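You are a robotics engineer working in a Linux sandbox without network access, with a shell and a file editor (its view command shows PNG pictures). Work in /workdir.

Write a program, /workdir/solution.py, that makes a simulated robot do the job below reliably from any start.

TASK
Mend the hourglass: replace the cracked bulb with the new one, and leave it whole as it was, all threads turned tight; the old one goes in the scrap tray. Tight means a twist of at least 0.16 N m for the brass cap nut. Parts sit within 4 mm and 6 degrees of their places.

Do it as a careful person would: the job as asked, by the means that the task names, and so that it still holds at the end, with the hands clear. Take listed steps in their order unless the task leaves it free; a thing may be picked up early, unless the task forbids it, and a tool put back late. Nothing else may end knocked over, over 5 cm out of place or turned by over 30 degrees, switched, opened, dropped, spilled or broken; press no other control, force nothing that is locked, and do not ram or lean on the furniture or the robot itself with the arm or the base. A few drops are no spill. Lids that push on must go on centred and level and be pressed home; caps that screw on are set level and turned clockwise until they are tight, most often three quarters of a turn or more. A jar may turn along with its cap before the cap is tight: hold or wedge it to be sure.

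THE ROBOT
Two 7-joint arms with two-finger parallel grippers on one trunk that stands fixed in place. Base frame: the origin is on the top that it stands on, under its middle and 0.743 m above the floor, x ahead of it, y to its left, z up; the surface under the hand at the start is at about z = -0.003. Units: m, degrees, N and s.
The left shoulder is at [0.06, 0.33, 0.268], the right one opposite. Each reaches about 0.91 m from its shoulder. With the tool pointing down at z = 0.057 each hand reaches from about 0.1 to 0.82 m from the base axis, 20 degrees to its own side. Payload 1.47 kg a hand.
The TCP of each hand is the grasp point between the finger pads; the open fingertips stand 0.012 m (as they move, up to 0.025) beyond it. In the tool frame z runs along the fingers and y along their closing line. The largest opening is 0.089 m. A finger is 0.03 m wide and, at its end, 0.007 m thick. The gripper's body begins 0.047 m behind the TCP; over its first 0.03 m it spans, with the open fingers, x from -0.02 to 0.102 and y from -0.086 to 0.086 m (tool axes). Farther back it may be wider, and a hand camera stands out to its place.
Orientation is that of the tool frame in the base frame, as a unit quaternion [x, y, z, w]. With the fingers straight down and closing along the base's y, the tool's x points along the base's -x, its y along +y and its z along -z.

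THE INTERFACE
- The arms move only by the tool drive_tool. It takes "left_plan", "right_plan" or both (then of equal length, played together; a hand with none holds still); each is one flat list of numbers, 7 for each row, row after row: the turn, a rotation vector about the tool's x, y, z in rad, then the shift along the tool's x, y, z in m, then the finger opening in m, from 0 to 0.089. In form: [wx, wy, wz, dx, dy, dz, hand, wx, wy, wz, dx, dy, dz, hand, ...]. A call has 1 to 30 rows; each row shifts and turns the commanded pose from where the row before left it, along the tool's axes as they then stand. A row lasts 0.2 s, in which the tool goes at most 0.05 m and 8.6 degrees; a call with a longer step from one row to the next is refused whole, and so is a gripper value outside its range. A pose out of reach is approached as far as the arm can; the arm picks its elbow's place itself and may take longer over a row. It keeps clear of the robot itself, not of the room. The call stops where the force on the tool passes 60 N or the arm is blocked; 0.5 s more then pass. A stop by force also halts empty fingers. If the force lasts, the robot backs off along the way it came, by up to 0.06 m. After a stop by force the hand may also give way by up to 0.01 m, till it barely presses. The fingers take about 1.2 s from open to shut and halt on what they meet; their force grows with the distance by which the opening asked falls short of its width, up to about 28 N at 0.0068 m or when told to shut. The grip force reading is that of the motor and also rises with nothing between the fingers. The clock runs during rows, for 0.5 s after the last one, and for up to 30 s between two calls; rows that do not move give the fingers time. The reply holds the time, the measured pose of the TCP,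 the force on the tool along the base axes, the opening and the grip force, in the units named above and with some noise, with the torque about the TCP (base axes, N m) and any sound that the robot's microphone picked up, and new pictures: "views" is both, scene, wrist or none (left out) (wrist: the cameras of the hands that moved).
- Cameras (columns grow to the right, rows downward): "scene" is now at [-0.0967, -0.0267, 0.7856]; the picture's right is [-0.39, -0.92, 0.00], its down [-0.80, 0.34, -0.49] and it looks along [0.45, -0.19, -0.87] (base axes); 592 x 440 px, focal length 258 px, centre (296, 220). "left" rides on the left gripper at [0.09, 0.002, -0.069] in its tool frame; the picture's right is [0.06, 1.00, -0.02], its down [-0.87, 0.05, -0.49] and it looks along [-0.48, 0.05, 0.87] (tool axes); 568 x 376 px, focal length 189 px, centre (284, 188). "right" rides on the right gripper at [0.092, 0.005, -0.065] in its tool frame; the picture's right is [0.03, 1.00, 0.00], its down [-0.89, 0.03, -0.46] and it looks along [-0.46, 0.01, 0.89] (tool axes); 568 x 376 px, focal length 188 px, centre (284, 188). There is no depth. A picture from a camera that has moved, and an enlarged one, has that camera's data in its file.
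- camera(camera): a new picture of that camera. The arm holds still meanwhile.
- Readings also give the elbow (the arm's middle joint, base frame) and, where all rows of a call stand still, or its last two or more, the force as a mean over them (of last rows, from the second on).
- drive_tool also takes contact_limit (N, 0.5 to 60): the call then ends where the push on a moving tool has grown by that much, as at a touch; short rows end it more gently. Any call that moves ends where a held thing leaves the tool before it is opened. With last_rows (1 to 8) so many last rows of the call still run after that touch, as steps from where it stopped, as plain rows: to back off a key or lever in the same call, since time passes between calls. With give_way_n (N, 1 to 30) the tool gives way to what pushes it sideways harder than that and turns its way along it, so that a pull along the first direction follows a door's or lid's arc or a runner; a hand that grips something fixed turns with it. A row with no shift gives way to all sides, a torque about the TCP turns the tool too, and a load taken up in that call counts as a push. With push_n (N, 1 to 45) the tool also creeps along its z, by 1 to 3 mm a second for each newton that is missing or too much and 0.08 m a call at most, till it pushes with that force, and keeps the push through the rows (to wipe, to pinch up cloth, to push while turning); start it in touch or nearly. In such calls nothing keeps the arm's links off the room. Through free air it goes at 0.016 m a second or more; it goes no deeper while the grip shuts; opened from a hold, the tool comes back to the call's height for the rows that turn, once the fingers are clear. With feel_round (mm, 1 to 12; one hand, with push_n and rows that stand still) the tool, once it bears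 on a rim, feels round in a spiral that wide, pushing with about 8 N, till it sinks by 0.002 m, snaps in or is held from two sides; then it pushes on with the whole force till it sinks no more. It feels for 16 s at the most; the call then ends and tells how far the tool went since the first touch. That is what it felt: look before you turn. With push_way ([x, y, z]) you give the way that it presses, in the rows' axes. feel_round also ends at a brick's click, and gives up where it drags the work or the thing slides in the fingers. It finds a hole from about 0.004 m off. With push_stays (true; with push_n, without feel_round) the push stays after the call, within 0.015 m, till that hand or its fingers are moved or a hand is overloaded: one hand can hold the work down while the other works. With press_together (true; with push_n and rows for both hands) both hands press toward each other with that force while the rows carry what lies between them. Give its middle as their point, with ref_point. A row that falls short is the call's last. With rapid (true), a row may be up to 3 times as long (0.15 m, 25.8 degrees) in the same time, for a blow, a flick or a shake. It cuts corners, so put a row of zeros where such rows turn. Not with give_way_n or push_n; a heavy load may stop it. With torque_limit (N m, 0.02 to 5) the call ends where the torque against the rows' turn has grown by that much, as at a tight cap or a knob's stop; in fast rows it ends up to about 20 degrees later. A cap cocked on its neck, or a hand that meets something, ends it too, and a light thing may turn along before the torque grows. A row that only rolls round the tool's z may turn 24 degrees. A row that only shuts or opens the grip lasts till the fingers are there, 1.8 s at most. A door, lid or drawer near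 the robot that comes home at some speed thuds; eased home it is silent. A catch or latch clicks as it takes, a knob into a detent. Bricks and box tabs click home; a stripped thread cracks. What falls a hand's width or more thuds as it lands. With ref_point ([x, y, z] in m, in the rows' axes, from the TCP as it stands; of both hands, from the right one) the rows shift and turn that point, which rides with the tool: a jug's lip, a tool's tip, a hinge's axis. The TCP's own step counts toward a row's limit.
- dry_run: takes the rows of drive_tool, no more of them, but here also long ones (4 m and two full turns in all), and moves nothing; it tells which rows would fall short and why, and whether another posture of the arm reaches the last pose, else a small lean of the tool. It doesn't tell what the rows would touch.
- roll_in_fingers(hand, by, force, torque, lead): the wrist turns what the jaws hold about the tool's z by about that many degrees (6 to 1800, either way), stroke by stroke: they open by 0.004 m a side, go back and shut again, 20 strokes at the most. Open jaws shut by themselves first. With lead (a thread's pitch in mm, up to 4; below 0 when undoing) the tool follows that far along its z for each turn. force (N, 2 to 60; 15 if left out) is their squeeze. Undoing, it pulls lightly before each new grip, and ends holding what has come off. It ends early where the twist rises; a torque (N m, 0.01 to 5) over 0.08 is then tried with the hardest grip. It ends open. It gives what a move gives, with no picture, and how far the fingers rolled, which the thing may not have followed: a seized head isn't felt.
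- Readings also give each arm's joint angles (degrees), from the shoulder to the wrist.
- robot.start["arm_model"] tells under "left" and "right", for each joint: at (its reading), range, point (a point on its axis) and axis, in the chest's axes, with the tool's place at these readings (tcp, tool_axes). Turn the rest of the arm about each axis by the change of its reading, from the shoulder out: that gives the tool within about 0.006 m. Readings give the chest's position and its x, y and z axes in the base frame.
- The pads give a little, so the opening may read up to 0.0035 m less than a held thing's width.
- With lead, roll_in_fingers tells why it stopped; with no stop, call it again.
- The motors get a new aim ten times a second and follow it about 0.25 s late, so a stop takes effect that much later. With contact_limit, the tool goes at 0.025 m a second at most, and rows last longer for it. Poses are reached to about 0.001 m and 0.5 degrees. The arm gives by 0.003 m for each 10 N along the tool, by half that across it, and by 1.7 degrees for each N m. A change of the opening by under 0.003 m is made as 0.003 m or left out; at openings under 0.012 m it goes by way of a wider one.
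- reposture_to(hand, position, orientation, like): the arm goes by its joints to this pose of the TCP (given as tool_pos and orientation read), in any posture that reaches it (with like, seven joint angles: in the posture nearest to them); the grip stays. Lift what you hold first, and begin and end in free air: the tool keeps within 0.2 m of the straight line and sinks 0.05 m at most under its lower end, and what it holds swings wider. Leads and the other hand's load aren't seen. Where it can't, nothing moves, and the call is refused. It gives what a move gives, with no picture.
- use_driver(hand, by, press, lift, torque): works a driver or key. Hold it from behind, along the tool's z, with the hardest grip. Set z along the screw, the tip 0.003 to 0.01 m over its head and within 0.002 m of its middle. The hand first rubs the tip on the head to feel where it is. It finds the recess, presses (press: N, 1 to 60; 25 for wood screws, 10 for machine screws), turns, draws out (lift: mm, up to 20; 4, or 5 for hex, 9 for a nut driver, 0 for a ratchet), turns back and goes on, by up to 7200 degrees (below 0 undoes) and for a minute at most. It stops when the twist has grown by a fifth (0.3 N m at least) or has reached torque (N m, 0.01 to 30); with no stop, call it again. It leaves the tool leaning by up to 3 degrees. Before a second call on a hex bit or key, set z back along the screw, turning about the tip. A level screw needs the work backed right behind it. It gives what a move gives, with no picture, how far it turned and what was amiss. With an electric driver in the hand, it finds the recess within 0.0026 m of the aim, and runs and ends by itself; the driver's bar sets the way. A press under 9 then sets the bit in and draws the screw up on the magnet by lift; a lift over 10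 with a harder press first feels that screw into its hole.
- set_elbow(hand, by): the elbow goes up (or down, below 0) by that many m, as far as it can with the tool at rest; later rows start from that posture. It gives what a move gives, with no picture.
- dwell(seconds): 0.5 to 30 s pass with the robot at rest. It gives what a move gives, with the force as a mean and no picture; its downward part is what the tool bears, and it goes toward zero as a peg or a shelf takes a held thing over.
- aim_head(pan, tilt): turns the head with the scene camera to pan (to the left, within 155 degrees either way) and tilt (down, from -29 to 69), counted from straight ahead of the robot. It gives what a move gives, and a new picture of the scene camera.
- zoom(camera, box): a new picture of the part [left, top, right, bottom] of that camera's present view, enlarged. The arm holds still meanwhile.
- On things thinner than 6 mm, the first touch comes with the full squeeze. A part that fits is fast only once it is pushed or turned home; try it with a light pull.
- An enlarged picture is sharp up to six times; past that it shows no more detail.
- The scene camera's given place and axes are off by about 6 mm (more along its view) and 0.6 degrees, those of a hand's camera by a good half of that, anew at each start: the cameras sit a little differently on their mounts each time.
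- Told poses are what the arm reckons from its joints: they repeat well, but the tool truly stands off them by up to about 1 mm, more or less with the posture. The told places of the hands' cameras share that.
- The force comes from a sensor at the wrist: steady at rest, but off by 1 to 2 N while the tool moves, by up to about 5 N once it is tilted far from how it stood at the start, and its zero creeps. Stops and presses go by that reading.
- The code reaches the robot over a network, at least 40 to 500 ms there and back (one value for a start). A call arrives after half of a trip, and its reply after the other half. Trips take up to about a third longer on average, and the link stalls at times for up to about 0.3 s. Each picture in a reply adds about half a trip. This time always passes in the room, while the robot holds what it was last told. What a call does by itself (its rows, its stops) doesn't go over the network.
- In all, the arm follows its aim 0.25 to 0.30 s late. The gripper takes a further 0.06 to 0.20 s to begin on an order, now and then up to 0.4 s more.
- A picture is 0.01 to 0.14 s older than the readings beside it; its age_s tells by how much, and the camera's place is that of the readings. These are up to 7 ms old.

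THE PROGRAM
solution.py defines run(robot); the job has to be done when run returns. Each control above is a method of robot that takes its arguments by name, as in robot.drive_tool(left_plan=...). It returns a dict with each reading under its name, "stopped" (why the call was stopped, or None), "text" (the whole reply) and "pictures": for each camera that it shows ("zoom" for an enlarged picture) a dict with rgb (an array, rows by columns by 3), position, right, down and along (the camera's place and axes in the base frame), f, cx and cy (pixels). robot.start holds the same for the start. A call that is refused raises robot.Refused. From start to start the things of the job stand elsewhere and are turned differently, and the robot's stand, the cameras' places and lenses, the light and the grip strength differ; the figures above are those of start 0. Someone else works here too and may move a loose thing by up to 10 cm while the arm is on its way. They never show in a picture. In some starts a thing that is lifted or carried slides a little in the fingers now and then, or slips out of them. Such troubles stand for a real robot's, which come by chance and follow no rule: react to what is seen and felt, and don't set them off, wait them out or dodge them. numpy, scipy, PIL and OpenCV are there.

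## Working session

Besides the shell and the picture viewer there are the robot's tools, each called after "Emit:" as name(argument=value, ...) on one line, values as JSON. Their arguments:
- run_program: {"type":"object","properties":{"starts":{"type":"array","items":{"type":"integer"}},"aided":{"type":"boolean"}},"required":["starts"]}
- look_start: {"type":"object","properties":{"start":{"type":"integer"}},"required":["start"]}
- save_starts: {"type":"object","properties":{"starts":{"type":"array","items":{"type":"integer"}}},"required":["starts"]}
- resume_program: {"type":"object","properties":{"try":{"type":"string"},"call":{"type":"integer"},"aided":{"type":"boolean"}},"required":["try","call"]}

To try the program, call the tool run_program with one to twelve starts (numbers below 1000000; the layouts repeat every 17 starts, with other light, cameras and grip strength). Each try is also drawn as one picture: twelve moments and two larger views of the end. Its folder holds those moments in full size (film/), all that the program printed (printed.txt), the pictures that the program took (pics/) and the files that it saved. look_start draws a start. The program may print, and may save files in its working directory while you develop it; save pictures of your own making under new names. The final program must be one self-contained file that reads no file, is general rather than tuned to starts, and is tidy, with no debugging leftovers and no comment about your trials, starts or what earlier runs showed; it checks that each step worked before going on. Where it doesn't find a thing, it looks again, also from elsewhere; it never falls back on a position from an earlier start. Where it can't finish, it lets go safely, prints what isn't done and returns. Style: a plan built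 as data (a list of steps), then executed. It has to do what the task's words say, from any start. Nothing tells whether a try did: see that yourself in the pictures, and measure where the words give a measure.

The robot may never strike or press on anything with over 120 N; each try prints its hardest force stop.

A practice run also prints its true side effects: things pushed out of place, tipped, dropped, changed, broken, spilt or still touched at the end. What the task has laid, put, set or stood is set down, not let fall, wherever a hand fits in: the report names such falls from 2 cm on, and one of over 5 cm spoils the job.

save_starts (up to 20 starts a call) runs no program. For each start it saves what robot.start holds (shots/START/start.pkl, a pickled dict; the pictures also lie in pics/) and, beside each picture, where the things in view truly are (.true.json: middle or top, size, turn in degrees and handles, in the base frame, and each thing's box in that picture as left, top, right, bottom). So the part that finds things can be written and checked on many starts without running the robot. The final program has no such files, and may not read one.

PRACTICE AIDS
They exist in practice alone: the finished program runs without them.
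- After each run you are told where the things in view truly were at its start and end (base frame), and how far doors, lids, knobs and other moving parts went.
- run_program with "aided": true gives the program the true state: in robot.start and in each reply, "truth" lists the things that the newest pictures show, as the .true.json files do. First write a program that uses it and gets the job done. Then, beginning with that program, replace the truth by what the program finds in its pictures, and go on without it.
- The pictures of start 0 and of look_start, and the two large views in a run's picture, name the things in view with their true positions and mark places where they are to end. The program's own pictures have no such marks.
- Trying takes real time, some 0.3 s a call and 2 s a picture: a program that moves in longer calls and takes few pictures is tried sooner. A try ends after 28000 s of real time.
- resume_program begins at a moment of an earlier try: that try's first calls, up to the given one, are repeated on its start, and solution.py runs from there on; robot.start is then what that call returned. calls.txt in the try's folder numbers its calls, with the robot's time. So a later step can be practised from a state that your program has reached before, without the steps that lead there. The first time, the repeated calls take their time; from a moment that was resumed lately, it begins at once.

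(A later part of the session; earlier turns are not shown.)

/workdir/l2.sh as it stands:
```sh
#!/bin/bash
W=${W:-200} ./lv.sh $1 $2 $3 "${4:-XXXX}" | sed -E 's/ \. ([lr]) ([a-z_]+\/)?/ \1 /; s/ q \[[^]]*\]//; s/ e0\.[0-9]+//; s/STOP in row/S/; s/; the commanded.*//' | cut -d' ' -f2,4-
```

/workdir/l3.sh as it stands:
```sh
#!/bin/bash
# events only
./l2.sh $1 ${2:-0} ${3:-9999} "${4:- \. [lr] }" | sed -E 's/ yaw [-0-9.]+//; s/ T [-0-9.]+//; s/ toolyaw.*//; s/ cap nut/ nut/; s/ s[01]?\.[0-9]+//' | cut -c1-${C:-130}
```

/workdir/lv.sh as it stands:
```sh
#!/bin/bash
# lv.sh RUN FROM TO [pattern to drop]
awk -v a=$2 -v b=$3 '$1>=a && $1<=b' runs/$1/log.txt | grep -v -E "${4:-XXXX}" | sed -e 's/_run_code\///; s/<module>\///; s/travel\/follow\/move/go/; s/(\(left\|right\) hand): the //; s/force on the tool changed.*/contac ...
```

```bash
cd /workdir; sed -n '814,822p' runs/025_start51/log.txt | cut -c1-330; ls runs/025_start51 | head -50; cat dev/p2_shapes.py | sed -n '50,89p'
```

```text
 819 1717.4   . r put_back/shift_stand/_dplay 1 [ 0.3106 -0.4076  0.2204] tw2 F [-0.1, 0.1, -18.0] T -0.01 w 0.024 e0.51 q [-41, -46, 20, 154, 15, 71, -17]
 820 1720.2   . r put_back/shift_stand/_dplay 11 [ 0.3129 -0.4091  0.2083] tw2 F [-1.5, -2.5, -4.3] T -0.01 w 0.024 e0.51 q [-41, -45, 20, 155, 16, 68, -17]
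 821 1722.5   . r _lg/let_go/_dplay 2 [ 0.3138 -0.4104  0.2105] tw2 F [-1.5, -3.4, -0.1] T -0.01 w 0.0372 e0.51 q [-41, -45, 20, 155, 15, 68, -17]
 822 1724.3   . r follow/move/_dplay 1 [ 0.3133 -0.41    0.2326] tw2 F [-0.1, 0.2, 0.9] T -0.01 w 0.0364 e0.51 q [-41, -45, 19, 152, 14, 72, -16]
 823 1726.3   . r follow/move/_dplay 6 [ 0.3138 -0.4086  0.2663] tw88 F [0.0, 0.3, 0.7] T -0.02 w 0.0496 e0.52 q [-19, -43, 1, 146, 1, 76, -89]
 825 1729.1   . r follow/move/_dplay 10 [ 0.3139 -0.4084  0.2668] tw-88 F [0.0, 0.0, 0.9] T -0.03 w 0.0496 e0.47 q [-66, -55, 34, 145, 27, 85, 59]
 826 1729.1 fit match stand 0.66 [ 0.3106 -0.417  -0.0032] y-22.9 t0.0 s1.023 moved [-3.6 -8.  -0.1] err [-0.4  0.  -0.2] yaw 0.1 tilt 0
 827 1732.7   . r follow/move/_dplay 1 [ 0.3138 -0.4083  0.275 ] tw-89 F [0.0, 0.3, 0.8] T -0.02 w 0.0376 e0.47 q [-66, -54, 33, 143, 26, 86, 59]
 828 1734.4   . r straighten/straighten/reposture 0 [ 0.3128 -0.4082  0.2738] tw-88 F [0.2, 0.3, 0.8] T -0.02 w 0.0376 e0.52 q [-18, -43, 0, 146, 0, 78, 88]
calls.txt
film
film.png
fits.pkl
log.txt
pics
printed.txt
solution.py
state00.pkl
state01.pkl
state02.pkl
state03.pkl
state04.pkl
state05.pkl
state06.pkl
state07.pkl
state08.pkl
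state09.pkl
state10.pkl
state11.pkl
state12.pkl
state13.pkl
state14.pkl
state15.pkl
state16.pkl
state17.pkl
state18.pkl
state19.pkl
state20.pkl
state21.pkl
state22.pkl
state23.pkl

POSTS = 0.052 * toward(np.array([0.0, 120.0, 240.0]))
STAND_RADIUS = 0.068
BASE_TOP, SOCKET_FLOOR, PLATE_SEAT, STUD_TOP = 0.027, 0.021, 0.159, 0.1775
PLATE_HEIGHT, KNOB_TOP, COLLAR_SEAT = 0.012, 0.032, 0.1265
PITCH = 0.9 * MM
THREAD = 4.5 * MM                      # a nut keeps to its thread at least this far over its seat

NUT = lathe([(0, 0), (3.2, 0), (9.8, 0), (9.8, 10.3), (6, 14.5), (3, 16), (0, 16.5)], 40,
            creases=[1, 2, 3], sides=[2.3, 2.7])
COLLAR = lathe([(9, 0), (18, 0), (18, 11), (8.7, 11), (8.7, 0)], 40, creases=[2, 3])
PLUG = lathe([(0, 126.5), (8, 126.5), (8, 132.5), (6.8, 134.3), (0, 134.3)], 30, creases=[3])
GLASS = lathe([(0, 0), (16.5, 0), (16.5, 9), (22.5, 14), (25.7, 25), (25.2, 37), (19, 49), (3, 66), (19.5, 82),
               (25.2, 94), (26, 109), (24.3, 119), (17, 126.5)], 24, sides=np.arange(1.25, 12, 0.5))
SAND = lathe([(24.4, 20), (24.4, 33), (0, 33)], 30, creases=[1])
RIM = lathe([(0, 0), (68, 0), (68, 10), (66.3, 12), (0, 12)], 72, creases=[2, 3])
KNOB = lathe([(8, 18), (12, 22), (12, 29), (9.5, 32), (0, 32)], 24)
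HOLE = lathe([(9, 12), (4.9, 12), (3.6, 11), (3.6, 0)], 20, creases=[1, 2])
BASE = lathe([(0, 0), (68, 0), (68, 25), (66, 27)], 60, creases=[2])
SOCKET = lathe([(30, 26.5), (17.5, 26.5), (17.5, 21)], 30, creases=[1])
STUD = lathe([(3, 171), (3, 175.5), (1.85, 177.4), (0, 177.4)], 16, creases=[2], sides=[0.5])
LEDGE = lathe([(4, 155), (6.9, 157), (6.9, 159), (0, 159)], 24, creases=[2])
PILLAR = lathe([(5.3, 40), (5.3, 140)], 16, sides=[0.1, 0.2, 0.3, 0.7, 0.8, 0.9])


def fingertip(opening):
    """How far the fingertips stand beyond the TCP."""
    return float(np.interp(opening, [0.03, 0.04, 0.055, 0.07, 0.089], [0.0246, 0.024, 0.022, 0.0187, 0.0123]))


def finger_blocks(opening):
    """Corners of boxes, in the tool's frame, that enclose the fingers."""
    tip, inner = fingertip(opening), opening / 2
    spans = [((-0.017, 0.017), (inner - 0.001, inner + 0.009), (tip - 0.04, tip + 0.001)),
             ((-0.012, 0.012), (inner + 0.002, inner + 0.017), (tip - 0.05, tip - 0.008)),
             ((-0.017, 0.017), (inner + 0.000, inner + 0.032), (tip - 0.085, tip - 0.042))]
    return [np.array([(x, side * y, z) for x in xs for y in ys for z in zs])
            for xs, ys, zs in spans for side in (-1, 1)]
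```

```bash
cd /workdir && for r in runs/02[2-5]_*; do n=$(grep -c "shift_stand/" $r/log.txt); if [ $n -gt 0 ]; then echo "$r $n $(grep 'shift_stand/' $r/log.txt | head -2 | tail -1 | grep -o 'F \[[^]]*\]')"; grep -A7 "shift_stand/" $r/log.txt | grep "fit match stand" | grep -o "moved \[[^]]*\]" | tr '\n' ' ' | cut -c1-200; echo; fi; done
```

```text
runs/022_start1 4 F [-0.7, -0.2, 0.5]

runs/022_start13 4 F [-1.1, 1.3, 1.6]

runs/022_start14 2 F [-0.1, -0.5, 0.9]

runs/022_start27 2 F [-0.4, -0.5, 0.0]

runs/022_start4 2 F [1.2, 0.0, 0.6]

runs/022_start6 4 F [0.7, -0.3, 0.0]

runs/022_start8 6 F [0.6, -0.3, 0.3]

runs/023_start0 2 F [-0.2, -2.2, -0.5]

runs/023_start34 2 F [-0.4, 1.5, 0.9]

runs/023_start35 4 F [0.9, 0.3, 0.5]

runs/023_start36 2 F [0.9, 0.7, 0.2]

runs/023_start37 2 F [-1.4, -0.9, 0.7]

runs/023_start39 4 F [2.1, 0.8, 0.3]

runs/023_start40 6 F [0.2, 0.2, -0.1]

runs/023_start43 4 F [0.1, -0.2, 0.1]

runs/023_start45 2 F [-0.2, -0.4, -0.2]

runs/023_start46 2 F [0.5, -0.1, 0.9]

runs/023_start49 2 F [-1.5, -0.7, 0.5]

runs/023_start50 6 F [0.1, -0.2, 0.5]
moved [-1.2  1.5  0.1] 

runs/025_start51 70 F [-0.7, 0.0, -15.2]
moved [-3.6 -8.  -0.1] moved [-5.1 -9.4 -0.1] moved [-4.6 -6.9  0.3] moved [-3.  -6.1  0.1] moved [-2.9  0.5  0.5] moved [-3.  -7.3  0.1] moved [-3.5 -7.2 -0.3] moved [-4.3 -5.4 -0. ] moved [-1.2  1.1

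runs/025_start52 8 F [0.7, 0.7, -13.1]
moved [ 0.1 -1.9  0.3] moved [-1.1  0.2  0.1] 

runs/025_start54 4 F [-0.3, 0.6, -21.6]
moved [ 2.5 -3.5  0.5] 

runs/025_start56 8 F [-0.2, 0.0, -13.6]
moved [ 0.3 -0.3 -0. ] moved [ 0.   0.4 -0.2] 

runs/025_start57 8 F [-0.3, -0.1, -17.4]
moved [ 1.6 -1.7  0.3] moved [ 1.9 -2.7  0. ] 

runs/025_start58 4 F [-0.2, 1.1, -15.5]
moved [-0.3  0.2  0.5] 

runs/025_start59 8 F [-0.3, -0.1, -15.4]
moved [ 1.  -2.2  0. ] moved [0.1 0.2 0. ] moved [ 0.3 -2.3  0.1] 

runs/025_start60 8 F [0.0, 0.1, -15.1]
moved [-0.4 -2.6  0.1] moved [ 0.6 -1.1 -0.4] 

runs/025_start64 4 F [0.6, 1.8, -15.3]
moved [ 0.2 -0.4  0.3] 

runs/025_start66 4 F [0.3, -0.1, -18.7]
moved [-0.3 -1.7 -0. ] 
```

```bash
cd /workdir && ls runs/025_start59/film; grep -n "shift_stand" runs/025_start59/log.txt | cut -c1-140; grep "fit match stand" runs/025_start59/log.txt | sed -n '1p;$p' | cut -c1-120
```

```text
00_0s.png
01_35s.png
02_75s.png
03_113s.png
04_178s.png
05_257s.png
06_404s.png
07_560s.png
08_775s.png
09_907s.png
10_1060s.png
11_1225s.png
55:  52   83.3   . l shift_stand/close_on/_dplay 2 [ 0.1591 -0.0415  0.1835] tw-24 F [-0.3, 0.2, 0.1] T 0.02 w 0.0228 e0.56 q [64, -13, 10, 
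56:  53   85.9   . l make_room/shift_stand/_dplay 6 [ 0.1595 -0.0417  0.2036] tw-24 F [-0.3, -0.1, -15.4] T 0.0 w 0.0228 e0.56 q [64, -15, 1
57:  54   87.8   . l make_room/shift_stand/_dplay 6 [ 0.199  -0.052   0.2037] tw-29 F [-0.3, -0.1, -15.2] T 0.0 w 0.0228 e0.57 q [62, -10, 8
58:  55   90.6   . l make_room/shift_stand/_dplay 11 [ 0.1991 -0.052   0.1839] tw-29 F [-0.2, -0.2, -15.0] T 0.0 w 0.0228 e0.57 q [62, -9, 8
67:  65  106.0   . l shift_stand/close_on/_dplay 2 [ 0.1993 -0.0537  0.1836] tw0 F [0.2, 0.3, 0.3] T -0.08 w 0.0232 e0.56 q [59, -9, 11, 134
68:  66  108.7   . l make_room/shift_stand/_dplay 6 [ 0.1991 -0.0541  0.2042] tw0 F [-0.1, -0.1, -15.5] T 0.0 w 0.0232 e0.57 q [59, -10, 11,
69:  67  109.5   . l make_room/shift_stand/_dplay 1 [ 0.1985 -0.0516  0.2035] tw0 F [-0.2, 0.3, -16.1] T 0.0 w 0.0232 e0.57 q [59, -11, 11, 
70:  68  112.5   . l make_room/shift_stand/_dplay 11 [ 0.1984 -0.0514  0.1839] tw0 F [-0.2, -0.1, -15.2] T 0.01 w 0.0232 e0.56 q [59, -9, 11
  26   38.5 fit match stand 0.48 [ 0.1577 -0.0369 -0.003 ] y-35.1 t0.0 s0.960 moved [-0.3  1.1  0. ] err [-1.3  4.1  7. 
 460 1004.8 fit match stand 0.50 [ 0.1953 -0.0522 -0.0104] y-32.9 t0.0 s0.971 moved [-0.2 -0.1 -0.1] err [-0.7 -0.2 -0.4
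```

View /workdir/runs/025_start59/film.png

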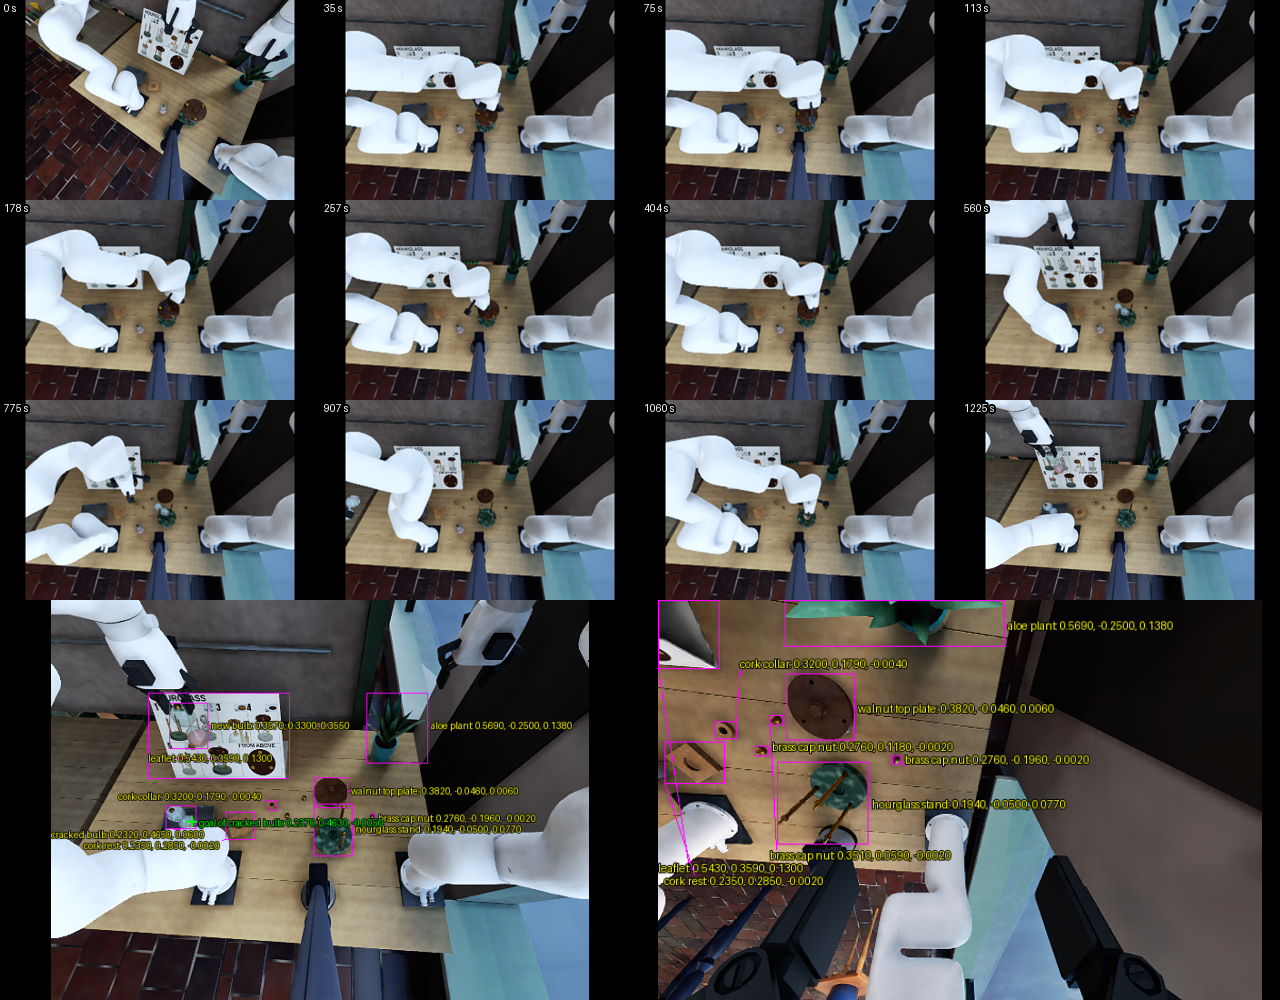

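```bash
cd /workdir && cat ty.py; python ty.py 025_start64 025_start60 025_start51 2>&1 | cut -c1-260
```

```text
import re,sys,glob,fp
from lib import *
for run in sys.argv[1:]:
    L=open(f'runs/{run}/log.txt').read().split('\n')
    st={int(l.split()[3]):int(l.split()[0]) for l in L if ' STEP ' in l}
    F=fp.fits(run); b=fp.state(run,18)
    for k in range(3):
        seat=b.stand.pose.point(b.nuts[k].seat); o=[]
        for a,z in ((14+k,15+k),(18+k,19+k),(21,23)):
            ys=[]
            for d in F:
                if st[a]<d['n']<=st[z]:
                    ts=[t for t in d['truth'] if 'nut' in t['name'] and apart(t['centre'],seat)<.02]; s=[t for t in d['truth'] if 'plate' in t['name']]
                    if ts and s: ys.append('%d'%wrap(ts[0]['yaw']-s[0]['yaw']))
            o.append(' '.join(ys[-3:] if a<17 else ys[:1] if a==21 else ys[1:]))
        print(run,k,' | '.join(o))
    print(st[17],st[18])
025_start64 0 126 -112 -113 | -113 -115 | -111
025_start64 1 -83 58 52 | 51 39 | 42
025_start64 2 -102 17 15 | 15 12 12 12 12 12 12 12 | 16
723 736
025_start60 0 -45 67 67 | 67 57 | 56
025_start60 1 56 155 155 | 155 146 | 150
025_start60 2 -138 152 150 | 150 141 132 132 132 132 132 132 | 136
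863 879
025_start51 0 -32 145 145 | 144 144 143 143 | 
025_start51 1 -111 69 69 | 70 69 69 | 
025_start51 2 -156 24 24 | 25 24 24 25 25 25 25 25 24 24 30 30 29 29 29 29 30 30 29 29 29 30 30 29 29 30 30 30 30 30 29 29 29 29 30 30 30 30 30 29 29 30 30 30 30 30 30 30 30 30 30 30 30 30 30 | 
673 687
```

```bash
cd /workdir && grep -n "STEP 19\|STEP 20" runs/025_start64/log.txt; awk '/STEP 18/{f=1} /AUDIT/{f=0} f' runs/025_start64/log.txt | grep "stroke/\|tighten_nut/" | sed -E 's/ q \[[^]]*\]//; s/ e0\.[0-9]+//; s/; the commanded.*//' | cut -c1-220
```

```text
739: 751 1533.7 STEP 19 tighten the second cap nut real 1946
754: 765 1559.7 STEP 20 tighten the third cap nut real 2020
 745 1523.4   . l tighten_nut/stroke/_dplay 25 [ 0.3066 -0.1859  0.1911] tw86 F [0.9, 1.1, -0.7] T -0.01 w 0.0197 oF [-5.4, -2.4, 20.0] STOP in row 16 (left hand): the torque grew by the amount asked
 746 1525.3   . l tighten_nut/stroke/_dplay 4 [ 0.3067 -0.1856  0.1912] tw115 F [0.4, 1.5, -0.6] T 0.02 w 0.0328 oF [-5.3, -2.4, 19.9]
 748 1530.0   . l tighten_nut/stroke/_dplay 19 [ 0.3066 -0.1859  0.191 ] tw92 F [0.6, 1.1, -0.8] T -0.09 w 0.0197 oF [-5.4, -2.4, 19.9] STOP in row 9 (left hand): the torque grew by the amount asked
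 749 1531.2   . l guarded/tighten_nut/_dplay 2 [ 0.3072 -0.1859  0.1911] tw84 F [1.9, 0.6, -0.7] T 0.26 w 0.0197 oF [-5.3, -2.5, 19.9]
 759 1551.1   . l tighten_nut/stroke/_dplay 25 [ 0.3027 -0.0959  0.1907] tw-35 F [1.1, 1.3, -0.5] T -0.01 w 0.0197 oF [-4.9, 0.0, 19.8] STOP in row 24 (left hand): the torque grew by the amount asked
 760 1553.0   . l tighten_nut/stroke/_dplay 5 [ 0.3025 -0.0957  0.1907] tw23 F [0.6, 1.5, -0.4] T 0.01 w 0.0328 oF [-4.9, 0.0, 19.8]
 762 1556.0   . l tighten_nut/stroke/_dplay 19 [ 0.3025 -0.0957  0.1907] tw19 F [0.6, 1.3, -0.5] T -0.05 w 0.0197 oF [-4.9, 0.1, 19.8] STOP in row 5 (left hand): the torque grew by the amount asked
 763 1557.1   . l guarded/tighten_nut/_dplay 2 [ 0.3027 -0.0958  0.1906] tw12 F [0.4, 1.1, -0.5] T 0.21 w 0.02 oF [-4.9, 0.1, 19.6]
 771 1574.7   . l tighten_nut/stroke/_dplay 25 [ 0.2269 -0.145   0.1914] tw39 F [0.7, 1.8, -0.4] T 0.02 w 0.0191 oF [-4.7, 0.1, 19.7] STOP in row 24 (left hand): the torque grew by the amount asked
 772 1576.8   . l tighten_nut/stroke/_dplay 5 [ 0.2266 -0.145   0.1915] tw99 F [0.6, 1.6, -0.5] T 0.01 w 0.0325 oF [-4.6, 0.2, 19.7]
 774 1579.9   . l tighten_nut/stroke/_dplay 19 [ 0.2266 -0.145   0.1914] tw93 F [0.6, 1.0, -0.5] T -0.06 w 0.0197 oF [-4.6, 0.2, 19.7] STOP in row 5 (left hand): the torque grew by the amount asked
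 775 1581.1   . l guarded/tighten_nut/_dplay 2 [ 0.2271 -0.1449  0.1914] tw85 F [0.7, 1.4, -0.6] T 0.22 w 0.02 oF [-4.6, 0.2, 19.7]
```

```bash
cd /workdir && for r in 58 64 56; do echo == $r; grep -B9 -A1 "no longer where" runs/025_start$r/log.txt | grep -v " \. [lr] " | cut -c1-190; done; echo; for r in 52 56; do echo == $r; grep "TROUBLE\|FORCED\|CRASH" runs/025_start$r/log.txt | cut -c1-120 | uniq -f2 -c; done
```

```text
== 58
 518 1245.5 fit match stand 0.54 [ 0.2858  0.0449 -0.0073] y22.9 t0.0 s1.024 moved [ 0.   0.1 -0.2] err [-0.2 -0.1 -0.3] yaw -0.1 tilt 0
 522 1253.9 fit match top plate 0.72 [ 0.2005 -0.1187 -0.0073] y1.9 t0.0 s1.024 moved [ 0.4  0.5 -0.2] err [-0.5  0.3 -0.3] yaw -0.1 tilt 0
 527 1263.8 fit match top plate 0.06 [ 0.1924 -0.109  -0.0071] y3.0 t0.0 s1.024 moved [-8.1  9.7  0. ] err [ 41.4 -68.   -0.1] yaw 9.0 tilt 0
 527 1263.8 TROUBLE the top plate is no longer where it was seen
== 64
 404  832.7 STEP 13 put on the top plate real 1013
 408  837.5 fit match stand 0.53 [ 0.2812 -0.1436 -0.0073] y-53.8 t0.0 s1.003 moved [-0.  -0.1 -0.3] err [ 0.2  0.4 -0.3] yaw 0.2 tilt 0
 412  847.4 fit match top plate 0.68 [ 0.3354  0.4206 -0.0073] y29.1 t0.0 s1.003 moved [-0.2  0.6 -0.3] err [ 0.4  0.6 -0.3] yaw 0.1 tilt 0
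 414  850.3 fit match top plate 0.09 [ 0.3258  0.4251 -0.007 ] y5.1 t0.0 s1.003 moved [-9.6  4.5  0. ] err [-81.2 -33.9   0. ] yaw -25.9 tilt 0
 414  850.3 TROUBLE the top plate is no longer where it was seen
== 56
 537  954.7 fit match new bulb 0.88 [ 0.2654 -0.1907  0.0146] y-1.9 t0.0 s1.009 moved [ 0.3 -0.8  0.1] err [-0.6 -0.7  1.6] yaw 30.1 tilt 0
 541  960.9 fit match cork collar 0.85 [ 0.2302 -0.0008 -0.008 ] y-133.6 t0.0 s1.009 moved [-0.1  0.1 -1.3] err [ 0.2 -0.8 -1. ] yaw 45.4 tilt 0
 545  966.5 fit match cork collar 0.08 [ 0.2275  0.0085 -0.0067] y-133.6 t0.0 s1.009 moved [-2.8  9.3  0. ] err [-11.5  98.5   0.3] yaw 47.4 tilt 0
 545  966.5 TROUBLE the cork collar is no longer where it was seen

== 52
      1  288  617.8 FORCED DROP cracked bulb 16 39
      1  289  624.7 TROUBLE the cracked bulb slipped out of the fingers
      8  298  636.7 TROUBLE there is no clear way for the hand
      1  382  880.8 TROUBLE the hand does not get the cracked bulb over the scrap tray
      1  459 1034.5 FORCED DROP new bulb 10 19
      2  460 1039.6 TROUBLE the new bulb slipped out of the fingers
      1  723 1622.9 FORCED DROP second cap nut 8 24
      1  724 1629.0 TROUBLE the second cap nut slipped out of the fingers
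      1  789 1744.1 TROUBLE the hand does not get at the second cap nut
== 56
      1  156  293.2 FORCED DROP second cap nut 4 22
      2  157  299.1 TROUBLE the second cap nut slipped out of the fingers
      1  485  863.9 FORCED DROP cork collar 15 25
      1  486  869.9 TROUBLE the cork collar slipped out of the fingers
      1  545  966.5 TROUBLE the cork collar is no longer where it was seen
      1  738 1286.9 FORCED DROP second cap nut 5 22
      1  739 1288.2 TROUBLE the second cap nut slipped out of the fingers
```

```bash
cd /workdir && ./l2.sh 025_start59 438 520 | cut -c1-170 | head -110
```

```text
438 l creep/_dplay 12 [.091 .6457 .1071] tw0 F [-.5,0.4,0.0] T .0 w .0624
439 l close_on/_dplay 2 [.0909 .6457 .107 ] tw-0 F [-.7,0.3,0.1] T .0 w .05
440 inhand grip cracked bulb err [-. -.5 -.3] yaw 45.6 tilt 0 toolyaw 84
441 l creep/_dplay 8 [.091 .6454 .1284] tw0 F [-.1,0.1,-1.5] T .0 w .05
442 l move/_dplay 20 [.2322 .4635 .1313] tw0 F [-.1,0.1,-1.3] T .0 w .05
443 l creep/_dplay 22 [.2328 .4639 .1114] tw0 F [-.6,0.3,0.2] T .01 w .05 S 16 contact
444 l creep/_dplay 9 [.2325 .4642 .1114] tw0 F [-.1,0.2,0.4] T .0 w .05 S 3 contact
444 lowered .6
445 inhand down cracked bulb err [ .6 -.9 -.9] yaw 45.2 tilt 0 toolyaw 38
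446 l let_go/_dplay 2 [.2325 .4642 .1113] tw0 F [-.4,0.5,0.2] T .0 w .0631
447 l move/_dplay 2 [.2326 .4631 .1648] tw0 F [-.3,0.3,0.0] T .0 w .0631
447 STEP 10 see that the cracked bulb stays in the tray real 1545
448 l move/_dplay 3 [.2324 .4623 .2498] tw1 F [-.2,0.0,0.2] T .0 w .0631
449 l move/_dplay 6 [.339 .4344 .2894] tw-36 F [-.2,-.1,0.0] T .0 w .0881
451 l move/_dplay 11 [.204 .5699 .2905] tw46 F [-.3,0.1,0.3] T -.01 w .0881
452 spot scrap tray .50 [ .234 .466 -.0103] s0.95 err [-3. 3. -.3] yaw -32.0 tilt 0
453 l move/_dplay 7 [.2325 .463 .1993] tw88 F [-.1,0.0,0.3] T .01 w .0881
455 l move/_dplay 10 [.2322 .4631 .1991] tw-96 F [-.7,0.5,-.1] T .0 w .0881
456 fit match cracked bulb .90 [ .232 .4641 -.0045] y75.2 t0.0 s0.971 moved [-.6 . 2. ] err [-. -.9 .5] yaw 45.2 tilt 0
456 STEP 11 put in the new bulb real 1555
457 l move/_dplay 21 [ .194 -.0532 .2359] tw-88 F [-.5,0.3,0.1] T .0 w .062
459 l move/_dplay 10 [ .1958 -.0511 .2368] tw88 F [.1,0.2,-.4] T -.01 w .062
460 fit match stand .50 [ .1953 -.0522 -.0104] y-32.9 t0.0 s0.971 moved [-.2 -.1 -.1] err [-.7 -.2 -.4] yaw .1 tilt 0
461 l move/_dplay 1 [ .1964 -.0505 .2502] tw88 F [-.6,0.0,-.2] T .0 w .062
462 l move/_dplay 1 [ .1967 -.0489 .2755] tw88 F [-.5,-.1,0.0] T -.01 w .0881
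463 l straighten/reposture 0 [ .1967 -.0503 .2742] tw88 F [-.2,-.1,0.2] T .0 w .0881
464 l move/_dplay 6 [.2105 .1285 .2908] tw53 F [.0,0.1,0.0] T .0 w .0881
466 l move/_dplay 5 [.1781 .0506 .2908] tw21 F [-.4,0.3,0.0] T .0 w .0881
467 spot new bulb .35 [ .102 .13 -.0103] s0.97 err [-1. 3. -.3] yaw -52.0 tilt 0
468 l move/_dplay 8 [.1023 .1302 .1968] tw88 F [-.2,0.1,0.4] T .0 w .0881
470 l move/_dplay 10 [.1022 .1303 .1965] tw-96 F [-.3,-.3,-.1] T -.01 w .0881
471 fit match new bulb .85 [ .1021 .1272 -.0092] y0.0 t0.0 s0.971 moved [ .1 -2.8 1.1] err [-.9 .2 .8] yaw -52.0 tilt 0
472 l move/_dplay 7 [.1026 .1284 .154 ] tw-16 F [-.4,0.4,0.3] T .0 w .062
473 l move/_dplay 1 [.1025 .1272 .1539] tw-16 F [-.2,-.1,0.4] T -.01 w .062
474 fit match new bulb .81 [ .1025 .1285 -.0103] y0.0 t0.0 s0.971 moved [.4 1.3 . ] err [-.5 1.5 -.3] yaw -52.0 tilt 0
475 l creep/_dplay 12 [.1024 .1277 .1064] tw-16 F [-.4,0.4,-.2] T .01 w .062
476 l close_on/_dplay 2 [.1025 .1277 .1064] tw-16 F [-.1,0.2,0.2] T .01 w .0496
477 inhand grip new bulb err [-.5 .2 -.3] yaw -52.0 tilt 0 toolyaw -94
477 FORCED DROP new bulb 2 7
478 l creep/_dplay 9 [.1021 .1275 .1265] tw-16 F [-.5,0.0,0.0] T .0 w .0468
479 l move/_dplay 19 [ .1952 -.0516 .2916] tw-23 F [-.2,0.2,-1.8] T .0 w .0468
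480 l creep/_dplay 26 [ .1951 -.0515 .1612] tw-23 F [-.3,0.4,-2.0] T -.01 w .0468
481 l creep/_dplay 30 [ .1952 -.0516 .1446] tw-23 F [.0,0.1,-1.9] T .0 w .0468 S 14 contact
482 l creep/_dplay 20 [ .1953 -.052 .1447] tw-23 F [-.4,0.1,-2.0] T -.01 w .0468 S 3 contact
483 fit slide new bulb .20 [ .1952 -.0524 .0198] y1.4 t0.4 s0.971 moved [ . -. -8.2] err [ .2 -1.4 9.8] yaw -51.6 tilt 1
483 lowered 17.9
484 inhand down new bulb err [ .1 -1.3 18. ] yaw -51.6 tilt 1 toolyaw -93
485 l move/_dplay 4 [ .1947 -.0507 .2912] tw-22 F [-.2,0.4,-1.9] T .0 w .0468
486 l move/_dplay 3 [ .1965 -.0506 .2915] tw-23 F [-.3,0.4,-1.7] T .0 w .0468
487 l creep/_dplay 26 [ .1963 -.0502 .1612] tw-23 F [-.2,0.1,-1.7] T .0 w .0463
488 l move/_dplay 1 [ .1972 -.0513 .1616] tw-23 F [-.6,0.3,-1.8] T .0 w .0463
489 l creep/_dplay 30 [ .1969 -.051 .1444] tw-23 F [-.3,0.2,-1.8] T .0 w .0463 S 14 contact
490 l creep/_dplay 20 [ .1968 -.0515 .1444] tw-23 F [-.5,0.4,-2.1] T .0 w .0463 S 3 contact
491 fit slide new bulb .24 [ .1966 -.0529 .0208] y1.4 t0.2 s0.971 moved [ . -. -6.9] err [ .6 -1.9 10.8] yaw -51.6 tilt 1
491 lowered 17.6
492 inhand down new bulb err [ .6 -1.8 17.7] yaw -51.6 tilt 1 toolyaw -93
493 l move/_dplay 4 [ .1966 -.0512 .2915] tw-23 F [-.2,0.3,-2.2] T -.01 w .0463
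494 l move/_dplay 3 [ .1963 -.0496 .2917] tw-22 F [-.1,0.0,-1.9] T .01 w .0463
495 l creep/_dplay 26 [ .1965 -.0497 .1613] tw-22 F [-.4,0.0,-1.6] T .0 w .0463
496 l creep/_dplay 30 [ .1965 -.0501 .145 ] tw-22 F [-.3,-.3,-1.9] T .0 w .0463 S 15 contact
497 l creep/_dplay 21 [ .1965 -.0498 .145 ] tw-22 F [-.2,-.2,-1.9] T .01 w .0463 S 3 contact
498 fit slide new bulb .21 [ .1964 -.0511 .0203] y1.9 t0.5 s0.971 moved [ . -. -8.] err [ .4 -1.1 10.3] yaw -52.1 tilt 1
498 lowered 18.2
499 inhand down new bulb err [ .3 -1.1 18.3] yaw -52.1 tilt 1 toolyaw -92
500 l move/_dplay 4 [ .1964 -.05 .2912] tw-22 F [.1,0.3,-2.1] T .01 w .0463
501 l move/_dplay 3 [ .1947 -.0505 .2916] tw-22 F [-.2,0.1,-1.9] T .0 w .0463
502 l creep/_dplay 26 [ .1945 -.0495 .1612] tw-22 F [-.1,0.3,-1.9] T .0 w .0463
503 l creep/_dplay 30 [ .1953 -.0499 .1446] tw-23 F [.2,0.4,-1.6] T .0 w .0463 S 14 contact
504 l creep/_dplay 20 [ .1953 -.0503 .1446] tw-23 F [-.1,0.4,-1.9] T .0 w .0463 S 3 contact
505 fit slide new bulb .20 [ .1953 -.0508 .0206] y1.5 t0.4 s0.971 moved [ . -. -7.3] err [ .3 -.8 10.6] yaw -51.5 tilt 1
505 lowered 17.8
506 inhand down new bulb err [ .3 -.8 17.9] yaw -51.5 tilt 1 toolyaw -93
507 l move/_dplay 4 [ .1945 -.049 .2919] tw-22 F [-.1,0.1,-2.0] T .0 w .0463
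508 l move/_dplay 3 [ .1937 -.0508 .2915] tw-22 F [-.5,0.0,-1.7] T .0 w .0463
509 l creep/_dplay 26 [ .1936 -.0507 .1617] tw-22 F [-.4,0.0,-1.7] T .0 w .0463
510 l creep/_dplay 30 [ .1937 -.0508 .1444] tw-22 F [.4,0.4,-2.0] T .0 w .0463 S 14 contact
511 l creep/_dplay 20 [ .1938 -.0507 .1444] tw-22 F [-.1,0.0,-1.8] T .0 w .0463 S 3 contact
512 fit slide new bulb .20 [ .1938 -.0516 .0204] y1.5 t0.4 s0.971 moved [ . -. -7.3] err [ .8 -1.6 10.4] yaw -51.5 tilt 1
512 lowered 17.6
513 inhand down new bulb err [ .8 -1.5 17.7] yaw -51.5 tilt 1 toolyaw -93
514 l move/_dplay 4 [ .1936 -.0504 .2917] tw-22 F [.0,0.7,-2.0] T -.01 w .0463
515 l move/_dplay 3 [ .195 -.0518 .2923] tw-22 F [-.2,0.3,-1.9] T .0 w .0463
516 l creep/_dplay 26 [ .1948 -.052 .1619] tw-22 F [-.2,0.2,-1.7] T .0 w .0463
517 l creep/_dplay 30 [ .1945 -.0523 .1447] tw-22 F [-.3,0.2,-1.8] T .0 w .0463 S 15 contact
518 l creep/_dplay 20 [ .1944 -.0529 .1446] tw-22 F [-.2,0.3,-1.9] T .0 w .0463 S 3 contact
519 fit slide new bulb .21 [ .1944 -.0537 .0202] y1.5 t0.2 s0.971 moved [ . -. -7.7] err [-.6 -1.7 10.2] yaw -51.5 tilt 1
519 lowered 17.8
520 inhand down new bulb err [-.6 -1.7 17.9] yaw -51.5 tilt 1 toolyaw -93
```

```bash
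cd /workdir && ./l2.sh 025_start52 286 330 | cut -c1-150 | head -70; echo ...; ./l2.sh 025_start52 366 392 | cut -c1-150
```

```text
286 l close_on/_dplay 2 [ .2696 -.1831 .1273] tw-35 F [.6,0.4,-.2] T -.01 w .0473
287 inhand grip cracked bulb err [-.5 -.1 .3] yaw -.0 tilt 0 toolyaw -103
288 l creep/_dplay 7 [ .27 -.183 .1493] tw-35 F [.7,0.2,-.6] T -.02 w .0473
288 FORCED DROP cracked bulb 16 39
289 l move/_dplay 30 [.307 .1634 .2921] tw-5 F [.9,0.6,-.6] T -.02 w .0 {'heard': 'thud'}
289 SOUND ['heard: thud']
289 TROUBLE the cracked bulb slipped out of the fingers
290 l let_go/_dplay 2 [.3079 .1637 .2925] tw-5 F [.7,0.1,-.2] T -.01 w .0129
291 l move/_dplay 5 [.2873 .0958 .295 ] tw-44 F [1.0,0.6,-.5] T .01 w .0875
293 l move/_dplay 10 [.3822 .2611 .2956] tw42 F [.8,0.7,-.3] T -.02 w .0875
294 spot scrap tray .78 [ .288 .208 -.0053] s1.05 err [ . 5. -.3] yaw -29.0 tilt 0
295 l move/_dplay 3 [.4033 .2174 .2947] tw48 F [.8,0.7,-.3] T -.02 w .0875
297 l move/_dplay 10 [.308 .0533 .2951] tw-42 F [.6,0.4,-.2] T -.01 w .0875
298 sight cracked bulb .00 [.2586 .2541 .016 ] t75
298 sight cracked bulb .07 [ .1216 .3377 -.0021] t12
298 TROUBLE there is no clear way for the hand
299 TROUBLE there is no clear way for the hand
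300 examine cracked bulb False .19 [ .124 .3324 -.0008] t105 h78 err [ 36. 417.4 14.2] yaw -30.0 tilt 90
300 sight cracked bulb .05 [ .1216 .3067 -.0021] t12
300 sight cracked bulb .05 [ .1216 .3067 -.0021] t12
301 l move/_dplay 5 [.4006 .0858 .295 ] tw-99 F [.6,0.3,-.3] T -.02 w .0875
303 l move/_dplay 14 [.5064 .2692 .2954] tw83 F [.6,0.9,0.1] T -.01 w .0875
304 sight cracked bulb .05 [ .5123 .0847 -.0021] t12
304 sight cracked bulb .16 [ .6329 -.0626 .0505] t108
305 l move/_dplay 10 [ .6047 -.0102 .2841] tw88 F [1.0,0.6,-.6] T .0 w .0875
307 l move/_dplay 11 [ .6041 -.011 .285 ] tw-96 F [.7,0.7,-.5] T -.01 w .0875
308 examine cracked bulb False .16 [ .6078 -.0007 -.0094] t92 h-96 err [519.8 84.3 5.6] yaw -30.0 tilt 90
308 sight cracked bulb .10 [.2973 .1923 .0547] t108
309 l move/_dplay 15 [.3224 .2477 .2103] tw-88 F [.9,0.2,0.1] T -.01 w .0875
311 l move/_dplay 10 [.3206 .2473 .2085] tw88 F [.8,0.6,-.3] T -.01 w .0875
312 examine cracked bulb False .17 [ .3139 .2621 -.0047] t80 h-23 err [225.9 347.1 10.3] yaw -30.0 tilt 90
312 sight cracked bulb .10 [.3235 .1743 .0231] t90
313 l move/_dplay 2 [.3205 .2475 .2754] tw88 F [.4,0.0,-.2] T -.02 w .0875
314 l straighten/reposture 0 [.3203 .2482 .2752] tw88 F [.8,0.6,-.5] T .0 w .0875
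315 l move/_dplay 3 [.3393 .2344 .2089] tw88 F [.6,0.8,-.1] T -.01 w .0875
317 l move/_dplay 10 [.3393 .2345 .2091] tw-96 F [.8,0.6,-.8] T .0 w .0875
318 examine cracked bulb False .16 [ .3358 .225 -.0036] t91 h71 err [247.8 310. 11.4] yaw -30.0 tilt 90
319 l move/_dplay 2 [.3392 .2339 .25 ] tw-96 F [.8,0.7,-.4] T -.02 w .0875
320 l move/_dplay 1 [.3393 .2332 .275 ] tw-96 F [.9,0.8,-.5] T -.02 w .0875
321 l straighten/reposture 0 [.3396 .2343 .2752] tw-97 F [1.0,0.4,-.5] T -.02 w .0875
322 l move/_dplay 6 [.4465 .2154 .2942] tw-43 F [.8,0.5,0.0] T -.02 w .0875
324 l move/_dplay 10 [.446 .4055 .2934] tw49 F [.2,0.4,-.3] T -.01 w .0875
325 sight cracked bulb .09 [.2618 .2762 .0547] t108
325 sight cracked bulb .09 [.2618 .2762 .0547] t108
326 l move/_dplay 9 [.3187 .2619 .2078] tw88 F [.3,0.0,-.9] T -.02 w .0875
328 l move/_dplay 10 [.319 .2619 .2082] tw-96 F [.7,0.4,-.5] T -.03 w .0875
329 examine cracked bulb False .20 [.3199 .2655 .0008] t106 h-19 err [231.9 350.5 15.8] yaw -30.0 tilt 90
329 sight cracked bulb .09 [.35 .2635 .0021] t12
330 l move/_dplay 2 [.3493 .2495 .2085] tw-88 F [1.0,0.5,-.1] T -.02 w .0875
...
366 l move/_dplay 6 [.3321 .0145 .2952] tw49 F [.3,0.1,-.2] T -.03 w .0875
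368 l move/_dplay 10 [ .1662 -.08 .2956] tw-45 F [1.0,0.1,-.4] T -.02 w .0875
369 sight cracked bulb .00 [. . .] t0
369 sight cracked bulb .40 [ .0882 -.0232 .0189] t90
370 l move/_dplay 8 [ .089 -.0867 .2051] tw-88 F [.4,0.6,0.0] T -.02 w .0875
372 l move/_dplay 2 [ .0883 -.0871 .276 ] tw-88 F [.5,0.4,-.8] T -.03 w .0875
373 l move/_dplay 11 [ .0884 -.0874 .2053] tw88 F [.6,0.9,-.2] T -.03 w .0875
374 examine cracked bulb True .58 [ .088 -.0853 -.005 ] t90 h-90 err [-. -.3 10. ] yaw -30.0 tilt 90
375 l move/_dplay 2 [ .0892 -.0869 .2752] tw88 F [.8,0.4,-.4] T -.03 w .0605
376 l move/_dplay 6 [ .0883 -.1219 .2699] tw-4 F [.8,0.2,-.5] T -.03 w .0605
377 l move/_dplay 1 [ .0884 -.1216 .2702] tw-4 F [.9,0.2,-.2] T -.03 w .0605
378 l creep/_dplay 30 [ .0882 -.1216 .1233] tw-4 F [.6,0.6,-.4] T -.02 w .0605
379 l creep/_dplay 18 [ .0884 -.122 .0346] tw-4 F [.6,0.3,0.1] T -.03 w .0605
380 l gather/_dplay 2 [ .0883 -.1222 .0351] tw-4 F [.6,0.5,0.6] T -.03 w .0479
381 inhand grip cracked bulb err [ .4 -.3 10. ] yaw -30.0 tilt 90 toolyaw -90
382 l creep/_dplay 9 [ .0888 -.1218 .0671] tw-4 F [.4,0.6,-.8] T -.03 w .0479
382 TROUBLE the hand does not get the cracked bulb over the scrap tray
383 l creep/_dplay 8 [ .0888 -.1217 .0906] tw-4 F [.7,0.4,-1.0] T -.03 w .0479
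384 l move/_dplay 30 [.3789 .0907 .2727] tw-51 F [.4,0.7,-.7] T -.02 w .0479
385 l move/_dplay 28 [.3807 .4357 .2715] tw-103 F [1.0,0.4,-1.2] T -.03 w .0479
386 dry every row is in reach
387 l move/_dplay 12 [.379 .4364 .2704] tw138 F [-1.4,-.1,-.9] T .17 w .0479
388 l move/_dplay 8 [.3789 .4362 .1196] tw119 F [-.9,-.4,-.7] T .11 w .0479
389 l creep/_dplay 27 [.3787 .4365 .0962] tw-18 F [-.8,-.3,-.2] T .08 w .0479 S 18 contact
390 l creep/_dplay 12 [.3787 .4365 .0962] tw-18 F [-.8,-.4,0.0] T .08 w .0479 S 2 contact
391 inhand laid cracked bulb err [-.8 2.1 1.4] yaw 36.8 tilt 2 toolyaw 0
392 l let_go/_dplay 2 [.3787 .4365 .0961] tw-18 F [-.9,-.7,-.5] T .11 w .0609
```

```bash
cd /workdir && ./l3.sh 025_start53 | awk '/FORCED DROP cracked/{f=1} f' | grep -v "no clear way" | head -24 | cut -c1-140; echo; ./l3.sh 025_start65 | awk '/FORCED DROP cracked/{f=1} f' | grep -v "no clear way" | head -14 | cut -c1-140; python - <<'E'
from PIL import Image
a=Image.open('runs/025_start53/film.png').crop((0,600,640,1000)); b=Image.open('runs/025_start65/film.png').crop((0,600,640,1000))
m=Image.new('RGB',(1280,400)); m.paste(a,(0,0)); m.paste(b,(640,0)); m.save('v/m.png')
E
```

```text
256 FORCED DROP cracked bulb 3 41
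257 SOUND ['heard: thud']
257 TROUBLE the cracked bulb slipped out of the fingers
262 spot scrap tray .74 [ .3 .28 -.0067] err [-3. . -.7] tilt 0
266 sight cracked bulb .08 [.3445 .2396 .0166] t75
266 sight cracked bulb .08 [.2936 .2626 .0246] t90
270 examine cracked bulb False .18 [ .3198 .3423 -.0062] t81 h-175 err [-18.2 538.3 15.8] tilt 111
270 sight cracked bulb .08 [.3445 .2396 .0166] t75
274 examine cracked bulb False .16 [ .3448 .3064 -.0102] t95 h85 err [ 6.8 502.4 11.8] tilt 111
274 sight cracked bulb .07 [.3012 .2372 .0246] t90
279 sight cracked bulb .07 [ .5434 .2168 -.0031] t12
279 sight cracked bulb .25 [.7095 .106 .0124] t75
283 examine cracked bulb False .12 [ .6719 .0306 -.0089] t91 h-106 err [333.9 226.6 13.1] tilt 111
283 sight cracked bulb .19 [.5789 .0012 .0557] t108
287 examine cracked bulb False .13 [ .6078 .0668 -.0053] t88 h164 err [269.8 262.8 16.7] tilt 111
287 sight cracked bulb .19 [ .679 -.0069 .0124] t75
291 examine cracked bulb False .15 [ .6976 .0518 -.018 ] t115 h165 err [359.6 247.8 4. ] tilt 111
295 sight cracked bulb .10 [.3534 .2622 .0599] t108
295 sight cracked bulb .10 [.3534 .2622 .0599] t108
299 examine cracked bulb False .16 [ .3352 .3195 -.0021] t106 h88 err [ -2.8 515.5 19.9] tilt 111
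299 sight cracked bulb .08 [.2956 .2602 .0166] t75
303 examine cracked bulb False .16 [ .3228 .3347 -.0029] t76 h-177 err [-15.2 530.7 19.1] tilt 111
303 sight cracked bulb .08 [.3352 .3507 .0011] t12
309 examine cracked bulb False .16 [ .3337 .3451 -.0038] t92 h178 err [ -4.3 541.1 18.2] tilt 111

235 FORCED DROP cracked bulb 16 39
236 SOUND ['heard: thud']
236 TROUBLE the cracked bulb slipped out of the fingers
242 spot scrap tray .72 [ .204 .52 -.0057] err [-. -1. -.7] tilt 0
246 sight cracked bulb .10 [.2366 .4999 .0227] t90
246 sight cracked bulb .12 [ .2967 .3001 -.0025] t12
250 examine cracked bulb False .21 [ .316 .3135 -.0024] t90 h-59 err [38. 40.5 12.6] tilt 90
250 sight cracked bulb .10 [.2366 .4999 .0227] t90
256 examine cracked bulb False .15 [ .2204 .577 -.001 ] t90 h-22 err [-57.6 304. 14. ] tilt 90
256 sight cracked bulb .09 [.2338 .6061 .0547] t108
262 examine cracked bulb False .17 [ .2421 .5437 -.0009] t108 h67 err [-35.9 270.7 14.1] tilt 90
269 sight cracked bulb .04 [ .4626 .4256 -.0025] t12
269 sight cracked bulb .20 [ .2807 .3001 -.0025] t12
273 examine cracked bulb False .20 [ .3002 .3049 -.006 ] t12 h20 err [22.2 31.9 9. ] tilt 90
```

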